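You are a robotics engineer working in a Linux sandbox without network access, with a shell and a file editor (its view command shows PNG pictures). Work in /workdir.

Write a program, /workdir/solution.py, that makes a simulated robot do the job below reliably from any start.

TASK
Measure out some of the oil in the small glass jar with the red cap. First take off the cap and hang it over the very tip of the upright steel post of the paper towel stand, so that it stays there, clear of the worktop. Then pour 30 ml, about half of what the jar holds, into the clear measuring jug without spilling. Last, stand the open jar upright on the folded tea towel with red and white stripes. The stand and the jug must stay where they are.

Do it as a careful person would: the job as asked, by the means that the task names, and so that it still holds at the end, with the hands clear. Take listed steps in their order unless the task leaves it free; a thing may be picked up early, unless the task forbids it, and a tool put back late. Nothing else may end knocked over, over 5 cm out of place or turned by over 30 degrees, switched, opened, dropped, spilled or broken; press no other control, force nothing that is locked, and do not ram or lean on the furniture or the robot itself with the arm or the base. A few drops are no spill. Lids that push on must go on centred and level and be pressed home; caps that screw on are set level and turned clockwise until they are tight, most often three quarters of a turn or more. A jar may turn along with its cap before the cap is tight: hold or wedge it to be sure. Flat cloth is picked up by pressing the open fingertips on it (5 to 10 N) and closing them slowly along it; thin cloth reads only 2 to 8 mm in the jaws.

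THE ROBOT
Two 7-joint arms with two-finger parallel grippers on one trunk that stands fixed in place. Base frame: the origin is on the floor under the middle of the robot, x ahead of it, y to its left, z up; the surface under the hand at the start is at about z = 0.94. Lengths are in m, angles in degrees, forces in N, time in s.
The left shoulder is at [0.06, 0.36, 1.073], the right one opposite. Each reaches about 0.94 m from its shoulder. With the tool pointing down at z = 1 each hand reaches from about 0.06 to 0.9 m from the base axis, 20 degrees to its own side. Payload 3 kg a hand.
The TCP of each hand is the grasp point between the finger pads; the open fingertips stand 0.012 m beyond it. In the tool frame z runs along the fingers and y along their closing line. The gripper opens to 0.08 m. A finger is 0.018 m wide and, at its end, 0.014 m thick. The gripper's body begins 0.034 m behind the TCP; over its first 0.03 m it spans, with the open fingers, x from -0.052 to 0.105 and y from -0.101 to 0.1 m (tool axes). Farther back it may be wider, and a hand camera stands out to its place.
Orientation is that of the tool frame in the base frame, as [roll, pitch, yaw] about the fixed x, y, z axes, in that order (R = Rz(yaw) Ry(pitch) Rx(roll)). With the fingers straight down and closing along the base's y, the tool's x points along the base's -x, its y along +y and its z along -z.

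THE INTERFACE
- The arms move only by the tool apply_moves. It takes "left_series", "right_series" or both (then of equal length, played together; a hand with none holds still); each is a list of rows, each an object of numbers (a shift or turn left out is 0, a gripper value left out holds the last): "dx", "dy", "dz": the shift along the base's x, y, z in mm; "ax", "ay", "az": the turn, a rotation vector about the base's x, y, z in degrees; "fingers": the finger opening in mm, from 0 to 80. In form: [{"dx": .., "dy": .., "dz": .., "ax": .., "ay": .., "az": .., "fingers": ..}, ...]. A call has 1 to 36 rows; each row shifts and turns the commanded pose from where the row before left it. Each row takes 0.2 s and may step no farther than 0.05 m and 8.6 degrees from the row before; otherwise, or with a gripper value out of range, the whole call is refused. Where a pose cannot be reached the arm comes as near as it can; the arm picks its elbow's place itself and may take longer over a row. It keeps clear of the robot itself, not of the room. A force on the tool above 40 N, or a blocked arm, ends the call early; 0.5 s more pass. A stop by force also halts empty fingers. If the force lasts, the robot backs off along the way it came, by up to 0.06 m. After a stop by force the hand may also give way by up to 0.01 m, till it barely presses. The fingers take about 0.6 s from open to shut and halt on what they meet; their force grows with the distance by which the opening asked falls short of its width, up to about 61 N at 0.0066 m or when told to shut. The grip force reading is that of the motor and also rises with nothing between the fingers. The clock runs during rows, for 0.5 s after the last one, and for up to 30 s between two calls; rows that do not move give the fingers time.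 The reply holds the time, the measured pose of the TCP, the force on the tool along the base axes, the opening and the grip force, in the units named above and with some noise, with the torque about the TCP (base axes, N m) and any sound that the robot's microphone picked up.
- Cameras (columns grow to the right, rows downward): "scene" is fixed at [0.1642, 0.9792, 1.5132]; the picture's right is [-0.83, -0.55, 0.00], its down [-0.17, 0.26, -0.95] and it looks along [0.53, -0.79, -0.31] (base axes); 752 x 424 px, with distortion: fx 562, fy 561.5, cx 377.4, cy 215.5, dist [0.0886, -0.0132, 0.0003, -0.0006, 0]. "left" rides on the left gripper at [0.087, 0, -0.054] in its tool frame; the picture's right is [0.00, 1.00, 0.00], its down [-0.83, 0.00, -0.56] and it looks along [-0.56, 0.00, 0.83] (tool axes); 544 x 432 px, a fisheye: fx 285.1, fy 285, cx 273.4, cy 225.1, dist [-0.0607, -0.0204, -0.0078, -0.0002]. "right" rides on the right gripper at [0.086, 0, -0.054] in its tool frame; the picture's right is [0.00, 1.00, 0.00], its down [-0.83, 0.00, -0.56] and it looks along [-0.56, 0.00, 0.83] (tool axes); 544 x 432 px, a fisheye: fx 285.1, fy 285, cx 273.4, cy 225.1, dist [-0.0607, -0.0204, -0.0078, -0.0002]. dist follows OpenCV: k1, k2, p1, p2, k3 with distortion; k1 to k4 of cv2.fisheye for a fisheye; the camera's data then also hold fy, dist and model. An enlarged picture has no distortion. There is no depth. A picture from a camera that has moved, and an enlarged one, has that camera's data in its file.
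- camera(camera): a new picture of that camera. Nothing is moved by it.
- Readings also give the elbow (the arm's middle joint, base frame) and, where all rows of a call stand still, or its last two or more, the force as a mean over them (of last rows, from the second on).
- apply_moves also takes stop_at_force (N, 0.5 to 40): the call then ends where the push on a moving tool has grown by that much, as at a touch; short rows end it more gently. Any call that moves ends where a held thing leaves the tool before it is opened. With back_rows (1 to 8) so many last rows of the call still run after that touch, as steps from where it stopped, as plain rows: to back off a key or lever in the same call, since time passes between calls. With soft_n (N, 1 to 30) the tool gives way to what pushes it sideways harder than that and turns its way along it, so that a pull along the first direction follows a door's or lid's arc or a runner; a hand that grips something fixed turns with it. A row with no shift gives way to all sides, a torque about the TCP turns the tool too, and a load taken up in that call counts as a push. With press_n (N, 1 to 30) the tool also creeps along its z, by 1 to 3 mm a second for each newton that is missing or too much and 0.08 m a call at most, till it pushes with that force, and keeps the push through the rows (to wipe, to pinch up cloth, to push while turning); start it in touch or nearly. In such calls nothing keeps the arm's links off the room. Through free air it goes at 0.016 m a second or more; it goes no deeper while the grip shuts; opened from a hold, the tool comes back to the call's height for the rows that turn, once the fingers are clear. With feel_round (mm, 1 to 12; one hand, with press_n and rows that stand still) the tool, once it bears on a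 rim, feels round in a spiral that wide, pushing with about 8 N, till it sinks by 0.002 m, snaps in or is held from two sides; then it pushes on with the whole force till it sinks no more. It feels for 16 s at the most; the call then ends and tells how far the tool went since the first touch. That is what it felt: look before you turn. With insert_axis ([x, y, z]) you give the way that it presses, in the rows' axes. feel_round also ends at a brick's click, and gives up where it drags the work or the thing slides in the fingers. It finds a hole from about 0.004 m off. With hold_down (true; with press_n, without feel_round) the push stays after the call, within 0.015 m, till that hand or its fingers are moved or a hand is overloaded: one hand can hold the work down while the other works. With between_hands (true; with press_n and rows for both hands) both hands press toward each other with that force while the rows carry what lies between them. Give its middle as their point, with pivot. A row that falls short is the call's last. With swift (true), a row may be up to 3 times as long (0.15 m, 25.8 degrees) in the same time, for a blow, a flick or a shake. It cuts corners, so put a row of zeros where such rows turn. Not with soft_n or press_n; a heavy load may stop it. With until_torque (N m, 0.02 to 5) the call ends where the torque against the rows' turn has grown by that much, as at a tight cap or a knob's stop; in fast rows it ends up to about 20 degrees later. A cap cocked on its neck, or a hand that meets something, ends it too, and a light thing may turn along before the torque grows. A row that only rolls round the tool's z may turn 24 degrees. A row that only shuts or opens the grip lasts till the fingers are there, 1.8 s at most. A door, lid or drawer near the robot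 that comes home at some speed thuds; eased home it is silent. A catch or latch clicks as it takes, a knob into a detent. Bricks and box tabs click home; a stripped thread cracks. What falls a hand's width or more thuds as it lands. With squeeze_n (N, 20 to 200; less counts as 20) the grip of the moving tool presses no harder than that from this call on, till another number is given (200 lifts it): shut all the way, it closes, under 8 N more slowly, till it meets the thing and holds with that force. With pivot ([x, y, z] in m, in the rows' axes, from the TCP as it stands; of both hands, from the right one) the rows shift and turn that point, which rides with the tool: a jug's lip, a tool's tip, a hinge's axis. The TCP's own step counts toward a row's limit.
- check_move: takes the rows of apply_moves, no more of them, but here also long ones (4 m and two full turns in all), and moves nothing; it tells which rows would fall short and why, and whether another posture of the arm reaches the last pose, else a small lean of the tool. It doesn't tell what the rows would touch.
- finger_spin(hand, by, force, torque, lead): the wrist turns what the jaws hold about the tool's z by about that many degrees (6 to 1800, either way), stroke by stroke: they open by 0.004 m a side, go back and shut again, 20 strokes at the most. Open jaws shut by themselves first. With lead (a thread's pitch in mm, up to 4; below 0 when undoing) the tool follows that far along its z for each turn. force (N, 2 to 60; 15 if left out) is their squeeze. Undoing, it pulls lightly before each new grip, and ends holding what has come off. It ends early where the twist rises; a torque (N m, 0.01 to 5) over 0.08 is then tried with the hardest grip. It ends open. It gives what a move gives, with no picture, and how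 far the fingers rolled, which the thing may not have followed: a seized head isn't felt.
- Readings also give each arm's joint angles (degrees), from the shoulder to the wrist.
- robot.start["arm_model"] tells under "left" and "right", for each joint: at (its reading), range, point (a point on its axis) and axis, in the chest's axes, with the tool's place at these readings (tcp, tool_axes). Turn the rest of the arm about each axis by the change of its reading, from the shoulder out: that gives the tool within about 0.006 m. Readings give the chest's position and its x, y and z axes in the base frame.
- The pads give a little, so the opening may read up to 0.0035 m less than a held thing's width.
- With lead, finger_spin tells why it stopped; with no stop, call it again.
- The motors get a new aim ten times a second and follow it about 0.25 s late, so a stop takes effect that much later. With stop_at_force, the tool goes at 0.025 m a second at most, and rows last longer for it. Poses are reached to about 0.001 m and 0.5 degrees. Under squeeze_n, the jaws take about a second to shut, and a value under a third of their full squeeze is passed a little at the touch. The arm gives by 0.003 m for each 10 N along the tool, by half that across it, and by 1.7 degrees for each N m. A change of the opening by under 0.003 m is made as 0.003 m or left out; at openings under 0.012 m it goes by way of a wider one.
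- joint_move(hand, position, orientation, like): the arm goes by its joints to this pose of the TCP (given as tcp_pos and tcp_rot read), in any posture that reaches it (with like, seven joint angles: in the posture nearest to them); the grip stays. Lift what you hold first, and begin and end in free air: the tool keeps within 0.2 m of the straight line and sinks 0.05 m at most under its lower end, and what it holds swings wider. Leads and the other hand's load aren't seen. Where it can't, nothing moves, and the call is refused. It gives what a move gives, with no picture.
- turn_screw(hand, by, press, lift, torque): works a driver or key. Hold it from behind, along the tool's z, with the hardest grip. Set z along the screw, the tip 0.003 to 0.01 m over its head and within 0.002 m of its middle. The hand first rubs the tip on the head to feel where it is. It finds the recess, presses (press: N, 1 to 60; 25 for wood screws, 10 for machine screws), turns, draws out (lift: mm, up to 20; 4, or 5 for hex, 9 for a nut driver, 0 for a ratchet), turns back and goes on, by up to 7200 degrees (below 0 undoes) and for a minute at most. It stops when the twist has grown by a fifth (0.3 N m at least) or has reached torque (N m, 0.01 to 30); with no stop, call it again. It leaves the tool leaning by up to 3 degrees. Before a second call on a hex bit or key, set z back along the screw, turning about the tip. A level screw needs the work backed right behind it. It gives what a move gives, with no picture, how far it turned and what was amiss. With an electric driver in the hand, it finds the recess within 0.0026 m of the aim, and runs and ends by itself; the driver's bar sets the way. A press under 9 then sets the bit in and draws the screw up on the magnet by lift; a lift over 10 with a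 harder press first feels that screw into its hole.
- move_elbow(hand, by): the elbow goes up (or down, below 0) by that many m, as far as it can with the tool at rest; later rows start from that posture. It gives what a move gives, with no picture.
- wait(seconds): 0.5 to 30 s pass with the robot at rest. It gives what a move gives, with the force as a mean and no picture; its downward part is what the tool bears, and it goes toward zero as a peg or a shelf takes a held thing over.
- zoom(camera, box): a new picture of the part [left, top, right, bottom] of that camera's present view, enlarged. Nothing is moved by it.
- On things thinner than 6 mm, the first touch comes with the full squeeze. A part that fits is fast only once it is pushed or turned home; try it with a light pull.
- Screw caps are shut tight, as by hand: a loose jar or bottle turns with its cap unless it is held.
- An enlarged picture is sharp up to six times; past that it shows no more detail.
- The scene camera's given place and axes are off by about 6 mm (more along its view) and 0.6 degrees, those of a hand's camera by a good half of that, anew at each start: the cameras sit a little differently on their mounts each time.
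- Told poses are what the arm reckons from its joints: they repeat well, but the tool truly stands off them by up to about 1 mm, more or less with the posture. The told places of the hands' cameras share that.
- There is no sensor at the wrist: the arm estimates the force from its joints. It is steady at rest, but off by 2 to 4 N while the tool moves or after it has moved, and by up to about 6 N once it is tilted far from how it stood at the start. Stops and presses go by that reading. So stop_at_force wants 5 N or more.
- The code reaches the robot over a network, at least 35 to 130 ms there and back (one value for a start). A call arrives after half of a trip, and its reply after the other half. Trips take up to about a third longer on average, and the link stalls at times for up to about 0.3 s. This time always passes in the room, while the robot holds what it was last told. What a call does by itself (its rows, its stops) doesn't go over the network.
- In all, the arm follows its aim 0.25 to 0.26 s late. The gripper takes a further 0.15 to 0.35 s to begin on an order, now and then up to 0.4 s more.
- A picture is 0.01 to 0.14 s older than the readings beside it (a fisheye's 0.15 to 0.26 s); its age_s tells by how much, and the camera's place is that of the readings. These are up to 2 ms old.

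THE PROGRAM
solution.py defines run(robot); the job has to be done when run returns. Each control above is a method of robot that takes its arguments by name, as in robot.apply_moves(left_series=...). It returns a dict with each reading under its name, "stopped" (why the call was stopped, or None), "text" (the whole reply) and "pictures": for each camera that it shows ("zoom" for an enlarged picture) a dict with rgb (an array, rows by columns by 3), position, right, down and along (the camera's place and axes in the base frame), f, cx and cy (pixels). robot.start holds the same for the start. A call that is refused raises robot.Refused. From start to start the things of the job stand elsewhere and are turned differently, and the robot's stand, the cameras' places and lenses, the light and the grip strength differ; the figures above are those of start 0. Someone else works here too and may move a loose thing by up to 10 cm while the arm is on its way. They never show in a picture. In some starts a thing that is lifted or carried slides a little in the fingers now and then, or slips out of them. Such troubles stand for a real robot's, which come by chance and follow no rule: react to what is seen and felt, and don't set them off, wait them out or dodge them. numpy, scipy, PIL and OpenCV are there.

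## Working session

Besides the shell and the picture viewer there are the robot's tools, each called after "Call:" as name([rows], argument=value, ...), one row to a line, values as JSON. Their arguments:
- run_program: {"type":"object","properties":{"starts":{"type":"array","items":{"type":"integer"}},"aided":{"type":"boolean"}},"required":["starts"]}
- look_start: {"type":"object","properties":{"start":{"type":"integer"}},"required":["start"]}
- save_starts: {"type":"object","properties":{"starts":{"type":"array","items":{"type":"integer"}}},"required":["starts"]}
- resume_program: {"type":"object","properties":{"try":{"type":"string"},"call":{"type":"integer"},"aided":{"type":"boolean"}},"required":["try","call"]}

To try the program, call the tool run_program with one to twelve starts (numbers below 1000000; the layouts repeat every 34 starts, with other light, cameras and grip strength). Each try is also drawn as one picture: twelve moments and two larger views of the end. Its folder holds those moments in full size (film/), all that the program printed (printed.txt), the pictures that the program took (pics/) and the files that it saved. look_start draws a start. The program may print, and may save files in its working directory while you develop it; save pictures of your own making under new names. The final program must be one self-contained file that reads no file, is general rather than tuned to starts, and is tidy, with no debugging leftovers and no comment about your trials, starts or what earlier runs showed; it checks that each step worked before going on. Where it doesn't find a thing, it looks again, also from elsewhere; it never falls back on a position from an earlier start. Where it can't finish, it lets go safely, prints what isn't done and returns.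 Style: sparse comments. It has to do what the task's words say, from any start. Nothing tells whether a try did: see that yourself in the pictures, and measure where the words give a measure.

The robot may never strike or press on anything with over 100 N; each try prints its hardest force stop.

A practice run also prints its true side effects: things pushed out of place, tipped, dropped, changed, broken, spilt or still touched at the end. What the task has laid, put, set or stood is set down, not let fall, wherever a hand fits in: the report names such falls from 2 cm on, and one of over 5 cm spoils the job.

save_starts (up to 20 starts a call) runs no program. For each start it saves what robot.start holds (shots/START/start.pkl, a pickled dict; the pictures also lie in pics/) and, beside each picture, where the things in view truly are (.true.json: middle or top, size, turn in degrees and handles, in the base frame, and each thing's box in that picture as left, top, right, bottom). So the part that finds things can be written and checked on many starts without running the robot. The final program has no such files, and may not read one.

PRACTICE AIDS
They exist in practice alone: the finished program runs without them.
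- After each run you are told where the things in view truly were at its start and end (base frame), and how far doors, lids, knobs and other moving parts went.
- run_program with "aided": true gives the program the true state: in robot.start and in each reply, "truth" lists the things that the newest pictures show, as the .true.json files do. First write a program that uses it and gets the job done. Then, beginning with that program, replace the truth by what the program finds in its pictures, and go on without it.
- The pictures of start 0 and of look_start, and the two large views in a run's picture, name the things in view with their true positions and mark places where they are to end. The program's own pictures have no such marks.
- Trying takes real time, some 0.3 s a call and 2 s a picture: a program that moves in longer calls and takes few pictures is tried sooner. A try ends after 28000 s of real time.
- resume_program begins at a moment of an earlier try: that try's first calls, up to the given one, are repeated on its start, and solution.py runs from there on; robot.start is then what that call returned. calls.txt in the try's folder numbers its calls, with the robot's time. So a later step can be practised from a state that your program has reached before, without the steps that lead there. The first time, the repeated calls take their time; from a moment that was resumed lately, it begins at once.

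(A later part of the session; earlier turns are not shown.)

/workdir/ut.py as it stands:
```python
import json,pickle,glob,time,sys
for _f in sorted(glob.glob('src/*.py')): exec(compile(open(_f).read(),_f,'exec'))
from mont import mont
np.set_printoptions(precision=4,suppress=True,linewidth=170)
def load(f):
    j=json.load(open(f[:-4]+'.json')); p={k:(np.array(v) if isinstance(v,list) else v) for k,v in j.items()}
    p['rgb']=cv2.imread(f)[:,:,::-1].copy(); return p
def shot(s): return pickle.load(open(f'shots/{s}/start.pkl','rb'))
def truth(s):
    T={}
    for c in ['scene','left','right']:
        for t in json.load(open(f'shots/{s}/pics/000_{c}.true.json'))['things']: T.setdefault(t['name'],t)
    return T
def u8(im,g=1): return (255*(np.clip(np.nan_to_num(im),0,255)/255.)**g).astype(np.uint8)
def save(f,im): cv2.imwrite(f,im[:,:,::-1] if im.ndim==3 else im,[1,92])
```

```bash
cd /workdir; cat src/g_eyes.py src/i_run.py
```

```text
# ---------------------------------------------------------------- looking

LENS = np.array([0.087, 0, -0.054])
LOOKOUT_HEIGHT = 1.38
MOVED = 0.02


class Eyes(Rig):
    """Knows where the things stand, and looks at them again before they are used."""

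    def facing(self, hand, place):
        return azimuth_of(place - self.arms[hand].shoulder)

    def look_over(self, hand, target, swing=0):
        """A wide picture of the target from high above the things."""
        options = []
        for elevation, aside in itertools.product((65, 50, 80, 38), (0, -20, 20, -45, 45)):
            azimuth = self.facing(hand, target) + swing + aside
            sight, axes = tool_axes(azimuth, elevation)[:, 2], tool_axes(azimuth, min(90, elevation + 25))
            eye = target + sight * (LOOKOUT_HEIGHT - target[2]) / sight[2]
            options.append((abs(elevation - 65) / 20 + abs(aside) / 30, [(eye - axes @ LENS, axes)]))
        self.reach(hand, options)
        return self.look(hand)

    def search(self, name, finder, least, pictures, hand, near):
        """What the finder makes of the pictures; more are taken from other places until it is sure."""
        for swing in (0, 40, -40, None):
            if pictures:
                found, fit = finder(pictures)
                if fit >= least:
                    return found
            if swing is not None:
                pictures.append(self.look_over(hand, np.r_[near[:2], WORKTOP + 0.06], swing))
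        raise Trouble(f"the {name} was not found")

    def find_jar(self, pictures, hand, near):
        self.cap = self.search("jar", lambda p: find_cap(p, self.island), 0.5, pictures, hand, near)
        self.columns["jar"] = (*self.cap[:2], 0.025, self.cap[2])

    def find_post(self, pictures, hand, near):
        self.tip = self.search("stand", lambda p: find_stand(p, self.island), 0.6, pictures, hand, near)
        self.columns["post"] = (*self.tip[:2], 0.016, self.tip[2])

    def find_jug(self, pictures, hand, near):
        self.jug = self.search("jug", lambda p: find_jug(p, self.island, self.tip), 0.5, pictures, hand, near)
        self.columns["jug"] = (*self.jug[:2], 0.066, self.jug[2])
        self.columns["handle"] = (*self.jug[:2], 0.1, self.jug[2] - 0.01)

    def find_towel(self, pictures, hand, near):
        self.towel, self.towel_axes = self.search("towel", lambda p: find_towel(p, self.island), 0.55,
                                                  pictures, hand, near)

    def survey(self):
        pictures = [self.framed(hand, self.robot.start["pictures"][hand]) for hand in OTHER]
        self.island = self.search("worktop", find_island, 0.45, pictures, "left", [0.55, 0.15])
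        middle = self.island[0] + self.island[1] @ [0.3, 0, 0]
        self.find_post(pictures, "left", middle)
        jug, _ = find_jug(pictures, self.island, self.tip)
        pictures.append(self.look_over("left", jug - 0.07 * UP))
        self.find_jug(pictures, "left", middle)
        self.find_towel(pictures, "left", middle)
        self.find_jar(pictures, "right", middle)

    def see_cap(self, hand, guess, shape, spans, least=0.55):
        top, fit = fit_cap(self.look(hand, guess - 0.01 * UP, 0.1), guess, shape, np.array(spans))
        return top if fit >= least else None

    def centre_cap(self, hand, second):
        """Two views, a quarter turn apart, give both the cap's place and the camera's place on the hand."""
        first, tops = self.told[hand], []
        for pose in (first, second):
            if pose is second:
                self.slide(hand, pose)
            tops.append(self.see_cap(hand, self.cap, SHUT_CAP, 0.018 * np.eye(3), 0.7))
            if tops[-1] is None:
                return False
        terms = np.vstack([np.c_[axes, -LEVEL.T] for _, axes in (first, second)])
        found = np.linalg.lstsq(terms, np.ravel((WORKTOP + CAP_TOP) * UP - np.array(tops)), rcond=None)[0]
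        if np.linalg.norm(self.lens_shift[hand] + found[:3]) > 0.014:
            return False
        self.lens_shift[hand] += found[:3]
        self.cap = np.r_[found[3:], WORKTOP + CAP_TOP]
        return True

    def see_ring(self, hand, foot):
        """The open jar's foot. Only its height is taken from the picture; the jaws tell the rest."""
        for size in (0.14, 0.2):
            picture = self.look(hand, foot + 0.055 * UP, size)
            seen, fit = fit_ring(picture, foot)
            if fit > 0.45:
                return seen, picture
        raise Trouble("the jar's neck was not seen")

    def see_post(self, hand, poses):
        """Close views of the tip from these poses. False if it is not where it was."""
        pictures = []
        for pose in poses:
            self.slide(hand, pose)
            pictures.append(self.look(hand, self.tip - 0.025 * UP, 0.1))
        tip, fit = fit_post(pictures, self.tip)
        if fit > 0.6:
            self.tip = tip
        return fit > 0.6

    def jug_stayed(self, hand):
        pictures = [self.look(hand)]
        jug, fit = find_jug(pictures, self.island, self.tip, self.jug, MOVED)
        return fit > 0.35 and fit > 0.8 * find_jug(pictures, self.island, self.tip, self.jug, 0.12)[1]

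    def towel_stayed(self, hand):
        (middle, _), fit = find_towel([self.look(hand)], self.island)
        return fit > 0.25 and np.linalg.norm(middle - self.towel) < 1.5 * MOVED
import pickle, sys, time, traceback
_LOG = []
_TXT = []


def _say(*a):
    _TXT.append(" ".join(str(x) for x in a))
    with open("dev.txt", "a") as f:
        f.write(_TXT[-1] + "\n")


def _fmt(x):
    if isinstance(x, (tuple, list)):
        return "(" + " ".join(_fmt(y) for y in x) + ")"
    x = np.asarray(x)
    return "yaw%.0f" % azimuth_of(x[:, 0]) if x.shape == (3, 3) else str(np.round(x, 4).tolist())


def _wrap(name):
    inner = globals()[name]

    def outer(*a, **k):
        t0 = time.time()
        r = inner(*a, **k)
        _say("     ", name, _fmt(r), "(%.1fs)" % (time.time() - t0))
        return r
    globals()[name] = outer


class DevJob(Job):
    def __init__(self, robot):
        self.T, self.n = {}, 0
        super().__init__(robot)
        self.note(robot.start)

    def note(self, r):
        for t in r.get("truth") or []:
            self.T[t["name"]] = t

    def stack(self):
        f, names = sys._getframe(2), []
        while f and f.f_code.co_name != "run":
            if f.f_code.co_name not in ("call", "play", "travel", "look"):
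                names.append(f.f_code.co_name)
            f = f.f_back
        return "/".join(names[::-1])

    def call(self, name, **k):
        r = super().call(name, **k)
        self.note(r)
        self.n += 1
        if name not in ("wait", "camera", "zoom"):
            h = k.get("hand") or ("left" if "left_series" in k else "right")
            l, x = self.reading, ""
            if name == "joint_move":
                x = "dq %.0f" % np.abs(np.array(k["like"]) - l[h + "_joint angles"]).max()
            if name == "finger_spin":
                x = r["text"][-110:].replace("\n", "|")
            for line in r["text"].split("\n"):
                if "sound" in line.lower() or "heard" in line.lower():
                    x += " " + line
            _say(self.n, self.stack(), name[:5], l["time_s"], h, l[h + "_tcp_pos"], "F", l[h + "_contact_force"], "w",
                 l["left_grip_width"], l["right_grip_width"], r["stopped"] or "", x)
        return r

    def look(self, hand, at=None, size=0.0):
        p = super().look(hand, at, size)
        _LOG.append(dict(tag=self.stack(), hand=hand, n=self.n, pic=p, T=dict(self.T), guess=at, held=dict(self.held),
                         pose={h: self.pose(h) for h in OTHER}, island=self.island,
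                         know={k: v for k, v in vars(self).items() if k in ("cap", "tip", "jug", "towel")}))
        with open("log.pkl", "ab") as f:
            pickle.dump(_LOG[-1], f)
        T = self.T
        _say(self.n, "  PIC", self.stack(), hand, {h: (self.jar(h)).round(4).tolist() for h in self.held},
             *(["TRUE foot", (np.array(T["spice jar"]["centre"]) - .0515 * UP).round(4).tolist(), T["spice jar"]["tilt"], T["spice jar"]["yaw"],
                "cap", (np.array(T["lid"]["centre"]) + .009 * UP).round(4).tolist(), T["lid"]["tilt"]] if "lid" in T and "spice jar" in T else []))
        return p

    def tip_jar(self, tilt):
        _say("TILT %.2f" % tilt)
        print("tilt %.2f" % tilt)
        super().tip_jar(tilt)

    def measure_oil(self, expected):
        level = super().measure_oil(expected)
        _say("LEVEL %.2f" % (level * 1000))
        print("level %.2f" % (level * 1000))
        return level


def run(robot):
    for name in "find_island find_cap find_stand find_jug find_towel fit_cap fit_ring fit_label fit_level fit_post".split():
        _wrap(name)
    job = DevJob(robot)
    try:
        job.run()
        print("done, poured %.1f" % job.poured, "time", job.reading["time_s"])
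    except Trouble as trouble:
        print("TROUBLE", trouble, job.n)
        _say("TROUBLE", trouble)
        for hand in OTHER:
            job.look(hand)
    except Exception:
        print(traceback.format_exc()[-900:])
```

```bash
cd /workdir; cat src/h_job.py
```

```text
# ---------------------------------------------------------------- the job

WANTED = 30.0
ML_PER_METRE = 1e6 * np.pi * OIL_RADIUS ** 2
# The height of the oil that stays in the jar when it is held at a tilt for five seconds.
KEPT_LEVELS, KEPT_AT_TILT = [0.008, 0.016, 0.022, 0.028, 0.0417, 0.066], [96, 91, 88, 85, 80, 71]
STATION = np.array([0.40, 0.0, 1.265])      # the jar's foot, where both hands work on it
INWARD = {"left": -90, "right": 90}
GRIP_HEIGHT = {"left": 0.042, "right": 0.02}
NECK_GRIP, CAP_GRIP = 0.099, 0.01


class Job(Eyes):
    def __init__(self, robot):
        super().__init__(robot)
        self.capper, self.holder = "right", "left"
        self.held = {}      # hand: the jar's foot and axis in its tool frame

    def jar(self, hand):
        place, axes = self.told[hand]
        return place + axes @ self.held[hand][0]

    def hold_jar(self, hand, foot):
        place, axes = self.told[hand]
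        foot, axis = self.held[hand] = (foot - place) @ axes, UP @ axes
        self.load[hand] = np.array([[*(foot + h * axis), 0.026] for h in (0.02, 0.05, 0.085)])
        self.upright[hand] = axis

    def let_go(self, hand, millimetres=80):
        self.grip(hand, millimetres)
        self.held.pop(hand, None)
        self.load[hand], self.upright[hand] = np.zeros((0, 4)), None

    def holds(self, hand, radius):
        return abs(self.width(hand) + 0.001 - 2 * radius) < 0.004

    def shut_on(self, hand, radius, squeeze=200):
        self.grip(hand, 0, squeeze)
        return self.holds(hand, radius)

    def shift(self, hand, by, **options):
        place, axes = self.told[hand]
        self.slide(hand, (place + by, axes), **options)

    def back_off(self, hand, length=0.09):
        self.shift(hand, -length * self.told[hand][1][:, 2])

    def approach(self, hand, place):
        """Come to a place along the fingers, watching for anything in the way."""
        axes = self.told[hand][1]
        self.slide(hand, (place - 0.04 * axes[:, 2], axes))
        if self.feel(hand, 0.04 * axes[:, 2], 10, step=0.004):
            self.back_off(hand, 0.04)
            return False
        return True

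    def hang_options(self, hand, pitch):
        options, tip = [], self.tip
        for swing in range(-75, 76, 15):
            azimuth = self.facing(hand, tip) + swing
            axes, back = tool_axes(azimuth, pitch), tip + 0.03 * UP - 0.06 * heading(azimuth)
            places = [back + 0.035 * axes[:, 1], back, back - 0.035 * axes[:, 1], tip + 0.025 * UP,
                      tip - 0.007 * UP, tip - 0.007 * UP - 0.07 * axes[:, 2]]
            options.append((abs(swing) / 100, [(place, axes) for place in places]))
        return options

    def share_work(self):
        """The right hand sees to the cap, unless the post is beyond it."""
        for hand, pitch in itertools.product(("right", "left"), (35, 22)):
            if self.choose(hand, self.hang_options(hand, pitch), ("post", "alone"), seeds=60):
                self.capper, self.holder, self.hang_pitch = hand, OTHER[hand], pitch
                return
        raise Trouble("the post is out of reach")

    def park(self, hand):
        """Draw a hand back to its own side."""
        place = self.arms[hand].shoulder + [0.36, 0, 0.3] - 0.03 * heading(INWARD[hand])
        self.reach(hand, [(abs(swing) / 60, [(place, tool_axes(INWARD[hand] / 3 + swing, 60))])
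                          for swing in (0, -30, 30)])

    def stand_by(self, hand):
        """Wait beside the station, looking at it."""
        options = []
        for swing in (0, -10, 10):
            axes = tool_axes(INWARD[hand] + swing, 0)
            place = STATION + GRIP_HEIGHT[hand] * UP
            options.append((abs(swing) / 20, [(place - 0.12 * axes[:, 2], axes), (place, axes)]))
        self.reach(hand, options, ("hand",))

    def pick_jar(self):
        hand = self.capper
        for _ in range(6):
            place, facing, options = self.cap - CAP_GRIP * UP, self.facing(hand, self.cap), []
            for pitch, swing, side in itertools.product((90, 70, 55), range(-140, 141, 20), (-90, 90)):
                first, axes = tool_axes(facing + swing + side, pitch), tool_axes(facing + swing, pitch)
                options.append(((90 - pitch) / 20 + (abs(swing) + abs(swing + side)) / 300,
                                [(place - 0.08 * first[:, 2], first), (place - 0.08 * axes[:, 2], axes),
                                 (place, axes)]))
            _, second, _ = self.reach(hand, options, ("jar",))
            if self.centre_cap(hand, second) and self.approach(hand, self.cap - CAP_GRIP * UP):
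                top = self.see_cap(hand, self.cap, SHUT_CAP, 0.006 * LEVEL, 0.5)
                if top is not None and np.linalg.norm(top - self.cap) < 0.005 and self.lift_jar():
                    return
                self.let_go(hand)
                self.slide(hand, second)
            self.find_jar([self.look(hand)], hand, self.cap)
        raise Trouble("the jar could not be picked up")

    def lift_jar(self):
        hand = self.capper
        if not self.shut_on(hand, CAP_RADIUS):
            return False
        self.hold_jar(hand, self.cap - CAP_TOP * UP)
        try:
            self.shift(hand, 0.02 * UP, step=0.004)
            self.shift(hand, 0.06 * UP)
        except Trouble:
            return False
        if self.holds(hand, CAP_RADIUS):
            del self.columns["jar"]
        return self.holds(hand, CAP_RADIUS)

    def present(self, swings):
        """Bring the jar, held by its cap, to the station."""
        hand = self.capper
        options, now = [], self.told[hand][1]
        for penalty, swing in swings:
            axes = turn(UP, swing) @ now
            place = STATION - axes @ self.held[hand][0]
            options.append((penalty, [(place, axes), (place - 0.04 * axes[:, 2], axes)]))
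        self.reach(hand, options)

    def hanging_foot(self):
        """The foot of the jar that hangs by its cap, which may have slid down in the fingers."""
        hand = self.capper
        guess = self.jar(hand) + (CAP_TOP - 0.004) * UP
        top = self.see_cap(hand, guess, SHUT_CAP, [0.012 * UP], 0.35)
        if top is None or not self.holds(hand, CAP_RADIUS):
            raise Trouble("the jar is no longer in the hand")
        self.hold_jar(hand, top - CAP_TOP * UP)
        return self.jar(hand)

    def give_to_holder(self):
        """The label is turned to the left hand's side, so that the right camera will see the oil."""
        hand = self.holder
        inward = INWARD[self.capper] + 90 - azimuth_of(self.told[self.capper][1][:, 1])
        self.present([(abs(swing) / 100, inward + swing) for swing in range(-180, 180, 30)])
        for tolerance in (20, 30, 45, 181):
            self.stand_by(hand)
            foot = self.hanging_foot()
            label, seen, shown = fit_label(self.look(hand, foot + 0.055 * UP, 0.13), foot)
            wrong = (INWARD["right"] - label + 180) % 360 - 180
            if abs(wrong) < tolerance:
                break
            self.present([(abs(swing) / 20, wrong + swing) for swing in range(-45, 46, 15)])
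        if shown > 0.5:
            self.lens_shift[hand] += (foot - seen) @ self.told[hand][1]
        self.take_jar(hand, foot, GRIP_HEIGHT[hand], JAR_RADIUS)

    def take_jar(self, hand, foot, height, radius):
        place = foot + height * UP + 0.002 * self.told[hand][1][:, 2]
        for _ in range(2):
            if self.approach(hand, place) and self.shut_on(hand, radius):
                self.hold_jar(hand, foot)
                self.let_go(OTHER[hand])
                return
            self.let_go(hand)
        raise Trouble(f"the {hand} hand could not take the jar")

    def unscrew(self):
        hand = self.capper
        top = self.jar(self.holder) + CAP_TOP * UP
        self.back_off(hand, 0.04)
        options = [(abs(swing) / 300, [(top + 0.035 * UP, tool_axes(INWARD[hand] + swing, 90)),
                                       (top - 0.005 * UP, tool_axes(INWARD[hand] + swing, 90)),
                                       (top - 0.005 * UP, tool_axes(INWARD[hand] + swing + 90, 90))])
                   for swing in range(-180, 180, 30)]
        axes = self.reach(hand, options, ("hand",))[0][1]
        top = self.see_cap(hand, top, SHUT_CAP, np.diag([0.008, 0.008, 0.016]))
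        if top is None or not self.approach(hand, top - 0.005 * UP) or not self.shut_on(hand, CAP_RADIUS):
            raise Trouble("the cap could not be gripped")
        self.hold_jar(self.holder, top - CAP_TOP * UP)
        self.slide(hand, (self.told[hand][0], turn(UP, 70) @ axes), swing=4)
        for _ in range(4):
            self.call("finger_spin", hand=hand, by=-720, lead=-3, force=30)
            self.told[hand] = self.pose(hand)
            if self.shut_on(hand, CAP_RADIUS, 30) and not self.feel(hand, 0.012 * UP, 14):
                return
        raise Trouble("the cap did not come off")

    def regrip_cap(self):
        """Rest the loose cap on the jar and take it again from the side, to reach the post."""
        hand = self.capper
        self.feel(hand, -0.03 * UP, 6)
        self.let_go(hand, 70)
        top = self.jar(self.holder) + LOOSE_CAP_TOP * UP
        self.back_off(hand, 0.06)
        options = []
        for swing in (0, -20, 20, -40, 40):
            axes, place = tool_axes(INWARD[hand] + swing, self.hang_pitch), top - 0.007 * UP
            options.append((abs(swing) / 60, [(place - 0.07 * axes[:, 2], axes), (place, axes),
                                              (place + 0.04 * UP, axes)]))
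        axes = self.reach(hand, options, ("hand",))[0][1]
        top = self.see_cap(hand, top, LOOSE_CAP, [0.005 * axes[:, 1], 0.015 * UP], 0.4)
        if top is None or not self.approach(hand, top - 0.007 * UP) or not self.shut_on(hand, CAP_RADIUS, 30):
            raise Trouble("the loose cap could not be gripped")
        self.shift(hand, 0.04 * UP, step=0.005)
        self.load[hand] = np.array([[0, 0, 0, 0.023]])
        self.back_off(hand, 0.06)

    def hang_cap(self):
        hand = self.capper
        for _ in range(4):
            poses = self.reach(hand, self.hang_options(hand, self.hang_pitch), ("post",))
            if not self.see_post(hand, poses[:3]):
                self.find_post([], hand, self.tip)
                continue
            place = self.told[hand][0]
            top = self.see_cap(hand, place + 0.005 * UP, LOOSE_CAP, [0.008 * UP], 0.3)
            if top is None or not self.holds(hand, CAP_RADIUS):
                raise Trouble("the cap is no longer in the hand")
            self.shift(hand, self.tip + 0.032 * UP - top)
            met = self.feel(hand, -0.038 * UP, 6)
            if met and self.told[hand][0][2] + top[2] - place[2] < self.tip[2] + 0.007:
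                break
            self.shift(hand, 0.04 * UP)
        else:
            raise Trouble("the cap could not be set on the post")
        self.let_go(hand, 60)
        self.back_off(hand, 0.07)
        if self.see_cap(hand, self.tip + 0.002 * UP, LOOSE_CAP, 0.005 * np.eye(3), 0.25) is None:
            raise Trouble("the cap did not stay on the post")
        self.grip(hand, 80)

    def pass_jar(self, hand):
        """This hand takes the jar by its body from the other."""
        self.stand_by(hand)
        foot = self.jar(OTHER[hand])
        foot[2] = self.see_ring(hand, foot)[0][2]
        taken = self.told[OTHER[hand]][0][2] - foot[2]
        free = [h for h in np.arange(0.016, 0.067, 0.001) if abs(h - taken) > 0.0235]
        self.take_jar(hand, foot, min(free, key=lambda h: abs(h - GRIP_HEIGHT[hand])), JAR_RADIUS)
        self.back_off(OTHER[hand])

    def pour_pose(self, azimuth, tilt, away=0.0):
        """The left hand's pose that has the jar's lip over the jug and all of the jar above the rim."""
        foot, axis = self.held["left"]
        axes = tool_axes(azimuth, tilt)
        lip = foot + JAR_HEIGHT * axis + NECK_RADIUS * np.cross([0, 1, 0], axis)
        height = 0.019 + JAR_HEIGHT * max(0, np.cos(np.radians(tilt))) + away
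        return self.jug - (0.008 + away / 3) * heading(azimuth) + height * UP - axes @ lip, axes

    def show_jar(self):
        """The left hand holds the jar upright at the station."""
        axes = tool_axes(INWARD["left"], 0)
        place = STATION - axes @ self.held["left"][0]
        if gap(self.told["left"], (place, axes))[0] > 0.02:
            self.reach("left", [(0, [(place - 0.05 * axes[:, 2], axes), (place, axes)])], ("hand",))
        self.slide("left", (place, axes))

    def measure_oil(self, expected):
        """The height of the oil in the jar, seen by the right camera from just below it."""
        self.show_jar()
        for swing in (0, 0, -20, 20):
            foot, options = self.jar("left"), []
            for aside in (0, -10, 10):
                azimuth = INWARD["right"] + swing + aside
                eye = foot + (expected - 0.012) * UP - 0.17 * heading(azimuth)
                options.append((abs(aside) / 20, [(eye - tool_axes(azimuth, 34) @ LENS, tool_axes(azimuth, 34))]))
            self.reach("right", options)
            self.call("wait", seconds=1.5)
            seen, picture = self.see_ring("right", foot)
            self.hold_jar("left", np.r_[foot[:2], seen[2]])
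            level, fit = fit_level(picture, seen, expected - 0.016, min(expected + 0.02, 0.068))
            if fit > 0.12:
                if 0.003 < seen[2] + level - picture["position"][2] < 0.024:
                    return level
                expected = level
        raise Trouble("the oil's level was not seen")

    def tip_jar(self, tilt):
        """Hold the jar over the jug at this tilt, once the jug has been seen to be there."""
        self.back_off("left", 0.05)
        for attempt in range(3):
            facing = self.facing("left", self.jug)
            options = [(abs(swing + 45) / 200,
                        [self.pour_pose(facing + swing, t, away)
                         for t, away in ((25, 0.1), (55, 0.13), (55, 0), (75, 0), (95, 0))])
                       for swing in range(-120, 121, 15)]
            hover, high, low, _, _ = self.reach("left", options, ("jug", "handle"))
            self.slide("left", high)
            if attempt == 2 or self.jug_stayed("left"):
                break
            self.slide("left", hover)
            self.park("left")
            self.find_jug([], "right", self.jug)
            self.park("right")
        azimuth = azimuth_of(hover[1][:, 2])
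        self.slide("left", low)
        self.play("left", [self.pour_pose(azimuth, t) for t in np.linspace(55, tilt, int((tilt - 55) / 1.5) + 2)])
        self.call("wait", seconds=5)
        self.play("left", [self.pour_pose(azimuth, t) for t in np.linspace(tilt, 55, 10)])
        self.slide("left", hover)

    def pour(self):
        """Pour a little short, measure, and top up."""
        level = full = self.measure_oil(0.05)
        goal, bias, spare = full - WANTED / ML_PER_METRE, 0.0, 0.005
        for _ in range(6):
            tilt = np.interp(goal + spare, KEPT_LEVELS, KEPT_AT_TILT) + bias
            self.tip_jar(tilt)
            level = self.measure_oil(goal + spare)
            self.poured = (full - level) * ML_PER_METRE
            if self.poured > WANTED - 1.5:
                break
            bias, spare = tilt - np.interp(level, KEPT_LEVELS, KEPT_AT_TILT), 0.0003

    def towel_options(self, pitch):
        options = []
        facing = self.facing("left", self.towel)
        for along, across in itertools.product((0, 0.015, 0.03, 0.045, 0.06), (0, -0.025, 0.025)):
            shift = across * heading(facing + 90) - along * heading(facing)
            if (np.abs(shift @ self.towel_axes)[:2] > TOWEL_HALF - JAR_RADIUS - 0.01).any():
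                continue
            for swing in (0, -15, 15, -30, 30, -45, 45):
                axes, place = tool_axes(facing + swing, pitch), self.towel + shift + NECK_GRIP * UP
                places = [place + 0.16 * UP - 0.1 * heading(facing + swing), place + 0.11 * UP, place,
                          place - 0.035 * axes[:, 2], place - 0.035 * axes[:, 2] + 0.08 * UP]
                options.append((30 * np.linalg.norm(shift) + abs(swing) / 200, [(p, axes) for p in places]))
        return options

    def take_neck(self):
        """The left hand takes the jar by its neck, slanting, so that it can reach the towel."""
        self.back_off("right", 0.05)
        self.pass_jar("right")
        plans = [(self.choose("left", self.towel_options(pitch), ("worktop",)), pitch) for pitch in (50, 42, 60)]
        plans = [(best[0] + abs(pitch - 50) / 30, pitch) for best, pitch in plans if best is not None]
        if not plans:
            raise Trouble("the towel is out of reach")
        self.neck_pitch = min(plans)[1]
        foot, options = self.jar("right"), []
        for swing in (0, -20, 20, -40, 40):
            axes, place = tool_axes(INWARD["left"] + swing, self.neck_pitch), foot + NECK_GRIP * UP
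            options.append((abs(swing) / 60, [(place - 0.07 * axes[:, 2], axes), (place, axes)]))
        self.reach("left", options, ("hand",))
        foot[2] = self.see_ring("left", foot)[0][2]
        self.take_jar("left", foot, NECK_GRIP, NECK_RADIUS)
        self.back_off("right", 0.12)

    def stand_jar(self):
        for attempt in range(3):
            _, above, down, _, _ = self.reach("left", self.towel_options(self.neck_pitch), ("worktop",))
            if attempt == 2 or self.towel_stayed("left"):
                break
            self.park("left")
            self.find_towel([], "right", self.towel)
            self.park("right")
        self.slide("left", above)
        self.slide("left", (down[0] + 0.03 * UP, down[1]))
        if not self.feel("left", -0.045 * UP, 6) or not self.holds("left", NECK_RADIUS):
            raise Trouble("the jar did not come to stand")
        foot = np.r_[self.jar("left")[:2], self.towel[2]]
        self.let_go("left", 60)
        self.back_off("left", 0.035)
        self.shift("left", 0.04 * UP)
        picture = self.look("left", foot + 0.06 * UP, 0.14)
        self.shift("left", 0.06 * UP)
        if fit_label(picture, foot)[2] < 0.25 and fit_ring(picture, foot)[1] < 0.35:
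            raise Trouble("the jar was not seen standing")

    def run(self):
        self.survey()
        self.share_work()
        self.park(self.holder)
        self.pick_jar()
        self.give_to_holder()
        self.unscrew()
        self.regrip_cap()
        self.hang_cap()
        if self.holder == "right":
            self.pass_jar("left")
        self.pour()
        self.take_neck()
        self.stand_jar()
```

```bash
cd /workdir; cat lg.py mk.sh ff.sh; cat fake.py; cat tv.py; ls runs/011_start46; cat runs/011_start46/printed.txt; cat runs/011_start46/calls.txt | cut -c1-200; cat runs/011_start46/dev.txt | cut -c1-250
```

```text
exec(open('ut.py').read())
def logs(pat):
    for f in sorted(glob.glob(f'runs/{pat}/log.pkl')):
        with open(f,'rb') as fh:
            while True:
                try: es=pickle.load(fh)
                except EOFError: break
                for e in (es if isinstance(es,list) else [es]):
                    e['run']=f.split('/')[1]; yield e
def sheet(es,cols=5,scale=.7,out='v/a.jpg',draw=None):
    ims=[]
    for e in es:
        im=np.ascontiguousarray((e['im'] if 'im' in e else e['pic']['rgb'])[::-1,::-1,::-1]); 
        cv2.putText(im,'%s %s %s %s'%(e['run'].replace('start',''),e['n'],e['tag'].split('/')[-1],e.get('note','')),(3,20),0,.7,(0,255,255),2); ims.append(im)
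    cv2.imwrite(out,mont(ims,cols,scale),[1,90])
if __name__=='__main__':
    tags=sys.argv[2].split(',') if sys.argv[2:] and sys.argv[2]!='all' else None
    sheet([e for e in logs(sys.argv[1]) if not tags or any(t==str(e['n']) if t.isdigit() else t in e['tag'] for t in tags)],int(sys.argv[3]) if sys.argv[3:] else 5,float(sys.argv[4]) if sys.argv[4:] else .7)
cd /workdir; python3 - <<'P'
import glob
open('solution.py','w').write("\n\n".join(open(f).read().strip("\n")+"\n" for f in sorted(glob.glob('src/*.py'))))
P
python3 -m py_compile solution.py; wc -l solution.py
export OMP_NUM_THREADS=1
timeout 550 python3 fake.py $(seq 0 16) > /tmp/f1.txt 2>&1 &
timeout 550 python3 fake.py $(seq 17 33) > /tmp/f2.txt 2>&1; wait
cat /tmp/f1.txt /tmp/f2.txt > /tmp/f.txt
import glob
exec(open('ut.py').read())
F=pickle.load(open('isl.pkl','rb'))
exec(open('old/fakerobot.py').read())
def jugaxis(T):
    c=np.array(T['measuring jug']['centre']); return c-.012*unit((np.array(T['measuring jug']['handles'][0])-c)*[1,1,0])
class FJob(Job):
    def shut_on(s,hand,radius,squeeze=200): s.robot.want=2*radius-.001; return super().shut_on(hand,radius,squeeze)
    def feel(s,hand,shift,force,step=.002):
        if shift[2]<-.015 and abs(shift[0])+abs(shift[1])<1e-6 and force<8: super().feel(hand,shift*.75,force,step); return True
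        return super().feel(hand,shift,force,step)
    def choose(s,hand,options,meeting=(),seeds=24):
        b=super().choose(hand,options,meeting,seeds)
        f=sys._getframe(1)
        if f.f_code.co_name=='reach': f=f.f_back
        s.trace.append('%s:%s'%(f.f_code.co_name[:7],'-' if b is None else '%.1f/%d'%(b[0],b[3]*1000)))
        return b
    def centre_cap(s,hand,second): s.slide(hand,second); return True
    def measure_oil(s,e): s.e=e; return super().measure_oil(e)
def mock(n,j,noise):
    T=truth(n); g=globals(); r=np.random.default_rng(n+int(noise*1e4)); e=lambda: np.r_[r.normal(0,noise,2),0]
    tip=np.r_[T['paper towel stand']['centre'][:2],1.254]+e(); jug=np.r_[jugaxis(T)[:2],1.085]+e(); cap=np.r_[T['lid']['centre'][:2],1.046]+e(); tw=np.r_[T['folded tea towel']['centre'][:2],.954]+e()
    g['find_island']=lambda p:((np.array([F[n][0],F[n][1],0]),turn(UP,np.degrees(F[n][2]))),1)
    g['find_cap']=lambda *a:(cap,1); g['find_stand']=lambda *a:(tip,1); g['find_jug']=lambda *a:(jug,1)
    g['find_towel']=lambda *a:((tw,turn(UP,T['folded tea towel']['yaw'])),1)
    g['fit_cap']=lambda p,guess,shape,sp:(guess+(.004*UP if len(sp)==1 and shape==SHUT_CAP else 0),1); g['fit_ring']=lambda p,f:(f.copy(),1); g['fit_post']=lambda p,t:(t,1)
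    g['fit_label']=lambda p,f:(j.robot.label(j),f,1)
    def lev(p,f,lo,hi): p['position']=f+(j.e-.012)*UP; return j.e,1
    g['fit_level']=lev
if __name__=='__main__':
  import os
  for n in (map(int,sys.argv[1:]) if sys.argv[1:] else range(34)):
    r=Fake(n); j=FJob(r); j.trace=[]; t0=time.time(); mock(n,j,float(os.environ.get('NOISE',0)))
    try: j.run(); res='ok'
    except Trouble as e: res='FAIL '+str(e)
    print(n,j.capper,res,r.calls,'%.0fs cpu %.0f'%(r.t,time.time()-t0),' '.join(j.trace),flush=True)
exec(open('lg.py').read().split("if __name__")[0])
F=pickle.load(open('isl.pkl','rb'))
def startpics(s):
    d=shot(s); pl=Planner(d); P=[]
    B=[pl.balls(h,pl.q[h]) for h in OTHER]; balls=(np.vstack([b[0][0] for b in B]),np.concatenate([b[1] for b in B]))
    return [dict(d['pictures'][h],balls=balls) for h in OTHER]
def isl(s): return (np.array([F[s][0],F[s][1],0]),turn(UP,np.degrees(F[s][2])))
def jugaxis(T):
    c=np.array(T['measuring jug']['centre']); return c-.012*unit((np.array(T['measuring jug']['handles'][0])-c)*[1,1,0])
def mm(v): return np.round(np.array(v)*1000,1)
SHIFT={}
def calib(run):
    if run not in SHIFT:
        ms=[];Rs=[]
        for e in logs(run):
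            if e['tag'] in('hover1','hover2') and 'guess' in e:
                ms.append(fit_cap(e['pic'],e['guess'],SHUT_CAP,(.009,.009,.009))[0]); Rs.append(e['pose'][e['hand']][1]); h=e['hand']; true=np.array(e['T']['lid']['centre'])+.009*UP
        A=np.vstack([np.c_[R,-np.eye(3)[:,:2]] for R in Rs[-2:]]); b=np.concatenate([(WORKTOP+CAP_TOP)*UP-m for m in ms[-2:]])
        x=np.linalg.lstsq(A,b,rcond=None)[0]; SHIFT[run]={h:x[:3],OTHER[h]:np.zeros(3)}
        print(run,'shift',mm(x[:3]),'cap err',mm(x[3:]-true[:2]))
    return SHIFT[run]
def fixed(e):
    p=dict(e['pic']); p['position']=p['position']+e['pose'][e['hand']][1]@calib(e['run'])[e['hand']]; return p
calls.txt
dev.txt
film
film.png
log.pkl
pics
printed.txt
solution.py
TROUBLE the jar was not found 33
1 6.5 s joint_move
2 7.3 s apply_moves
3 8.4 s wait
4 8.4 s camera
5 13.9 s joint_move
6 16.7 s joint_move
7 18.2 s joint_move
8 19.3 s wait
9 19.3 s zoom
10 25.2 s apply_moves
11 26.3 s wait
12 26.4 s zoom
13 28.4 s apply_moves
14 31.1 s apply_moves
15 32.2 s wait
16 32.3 s zoom
17 34.2 s apply_moves
18 36.4 s apply_moves
19 37.8 s apply_moves
20 39.7 s apply_moves
21 40.5 s apply_moves
22 41.5 s wait
23 41.6 s camera
24 43.4 s joint_move
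25 44.5 s wait
26 44.5 s camera
27 47.0 s joint_move
28 48.1 s wait
29 48.1 s camera
30 50.9 s joint_move
31 52.9 s joint_move
32 53.9 s wait
33 54.0 s camera
34 55.3 s camera
35 55.4 s camera
      find_island (([0.4043, 0.0473, 0.0] yaw-0) 0.6514) (6.6s)
      find_stand ([0.7358, -0.2007, 1.254] 0.6572) (0.7s)
      find_jug ([0.6346, 0.1458, 1.085] 0.7558) (0.8s)
1 survey/look_over/reach joint 6.5 left [0.5556, 0.1756, 1.327] F [-0.5, -0.4, 1.6] w 0.08 0.08  dq 1
2 survey/look_over/reach/slide apply 7.3 left [0.5564, 0.1755, 1.3256] F [-0.3, 0.4, 1.9] w 0.08 0.08  
4   PIC survey/look_over left {} TRUE foot [0.556, -0.006, 0.9395] 0 -117.0 cap [0.556, -0.006, 1.046] 0
      find_jug ([0.6356, 0.145, 1.085] 0.7232) (1.2s)
      find_towel (([0.8883, 0.3264, 0.954] yaw16) 0.7473000288009644) (0.2s)
      find_cap ([0.5523, -0.0027, 1.046] 0.767) (0.9s)
5 park/reach joint 13.9 left [0.4205, 0.3901, 1.3734] F [-0.6, 0.2, 1.6] w 0.08 0.08  dq 0
6 pick_jar/reach joint 16.7 right [0.5303, -0.0545, 1.251] F [0.1, -0.3, 1.0] w 0.08 0.08  dq 2
7 pick_jar/reach joint 18.2 right [0.5521, -0.0028, 1.1167] F [-0.9, 0.8, 1.2] w 0.08 0.08  dq 2
9   PIC pick_jar/centre_cap/see_cap right {} TRUE foot [0.556, -0.006, 0.9395] 0 -117.0 cap [0.556, -0.006, 1.046] 0
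      fit_cap ([0.5615, -0.0102, 1.0435] 0.9997) (1.5s)
10 pick_jar/centre_cap/slide apply 25.2 right [0.5518, -0.0027, 1.1163] F [0.7, 1.2, -0.9] w 0.08 0.08  
12   PIC pick_jar/centre_cap/see_cap right {} TRUE foot [0.556, -0.006, 0.9395] 0 -117.0 cap [0.556, -0.006, 1.046] 0
      fit_cap ([0.5589, -0.002, 1.0438] 0.9707) (0.7s)
13 pick_jar/approach/slide apply 28.4 right [0.5568, -0.0079, 1.0761] F [0.6, 1.2, 0.0] w 0.08 0.08  
14 pick_jar/approach/feel apply 31.1 right [0.5563, -0.0072, 1.0365] F [0.0, 2.1, 1.8] w 0.08 0.08  
16   PIC pick_jar/see_cap right {} TRUE foot [0.556, -0.006, 0.9395] 0 -117.0 cap [0.556, -0.006, 1.046] 0
      fit_cap ([0.5562, -0.0077, 1.046] 0.6571) (0.0s)
17 pick_jar/lift_jar/shut_on/grip apply 34.2 right [0.5563, -0.0072, 1.0363] F [-0.4, 2.3, 1.6] w 0.08 0.038  
18 pick_jar/lift_jar/shift/slide apply 36.4 right [0.5562, -0.0076, 1.0569] F [-1.4, 1.2, -3.3] w 0.08 0.0377  
19 pick_jar/lift_jar/shift/slide apply 37.8 right [0.5561, -0.0075, 1.1164] F [0.4, 1.7, -0.2] w 0.08 0.0 stopped in row 5 (right hand): the held thing left the tool; the commanded pose is now the measured one 
20 pick_jar/let_go/grip apply 39.7 right [0.5559, -0.0077, 1.1164] F [-0.4, 0.7, 1.0] w 0.08 0.08  
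21 pick_jar/slide apply 40.5 right [0.5525, -0.0026, 1.1163] F [0.8, 1.7, -0.4] w 0.08 0.08  
23   PIC pick_jar right {} TRUE foot [0.516, -0.116, 0.9115] 90 -76.0 cap [0.471, -0.127, 0.972] 90
      find_cap ([0.469, -0.1132, 1.046] 0.4236) (0.3s)
24 pick_jar/find_jar/search/look_over/reach joint 43.4 right [0.4826, -0.0597, 1.3262] F [0.9, 1.1, -1.4] w 0.08 0.08  dq 4
26   PIC pick_jar/find_jar/search/look_over right {} TRUE foot [0.516, -0.116, 0.9115] 90 -76.0 cap [0.471, -0.127, 0.972] 90
      find_cap ([0.4674, -0.1245, 1.046] 0.4584) (0.6s)
27 pick_jar/find_jar/search/look_over/reach joint 47.0 right [0.5335, -0.0946, 1.3261] F [0.2, 1.8, -0.7] w 0.08 0.08  dq 1
29   PIC pick_jar/find_jar/search/look_over right {} TRUE foot [0.516, -0.116, 0.9115] 90 -76.0 cap [0.471, -0.127, 0.972] 90
      find_cap ([0.4675, -0.1248, 1.046] 0.3304) (0.9s)
30 pick_jar/find_jar/search/look_over/reach joint 50.9 right [0.5016, -0.045, 1.3262] F [0.9, -0.4, 0.4] w 0.08 0.08  dq 0
31 pick_jar/find_jar/search/look_over/reach joint 52.9 right [0.4658, -0.0002, 1.3259] F [0.4, 0.6, -0.6] w 0.08 0.08  dq 0
33   PIC pick_jar/find_jar/search/look_over right {} TRUE foot [0.516, -0.116, 0.9115] 90 -76.0 cap [0.471, -0.127, 0.972] 90
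      find_cap ([0.4673, -0.1243, 1.046] 0.2724) (1.3s)
TROUBLE the jar was not found
34   PIC  left {} TRUE foot [0.516, -0.116, 0.9115] 90 -76.0 cap [0.471, -0.127, 0.972] 90
35   PIC  right {} TRUE foot [0.516, -0.116, 0.9115] 90 -76.0 cap [0.471, -0.127, 0.972] 90
```

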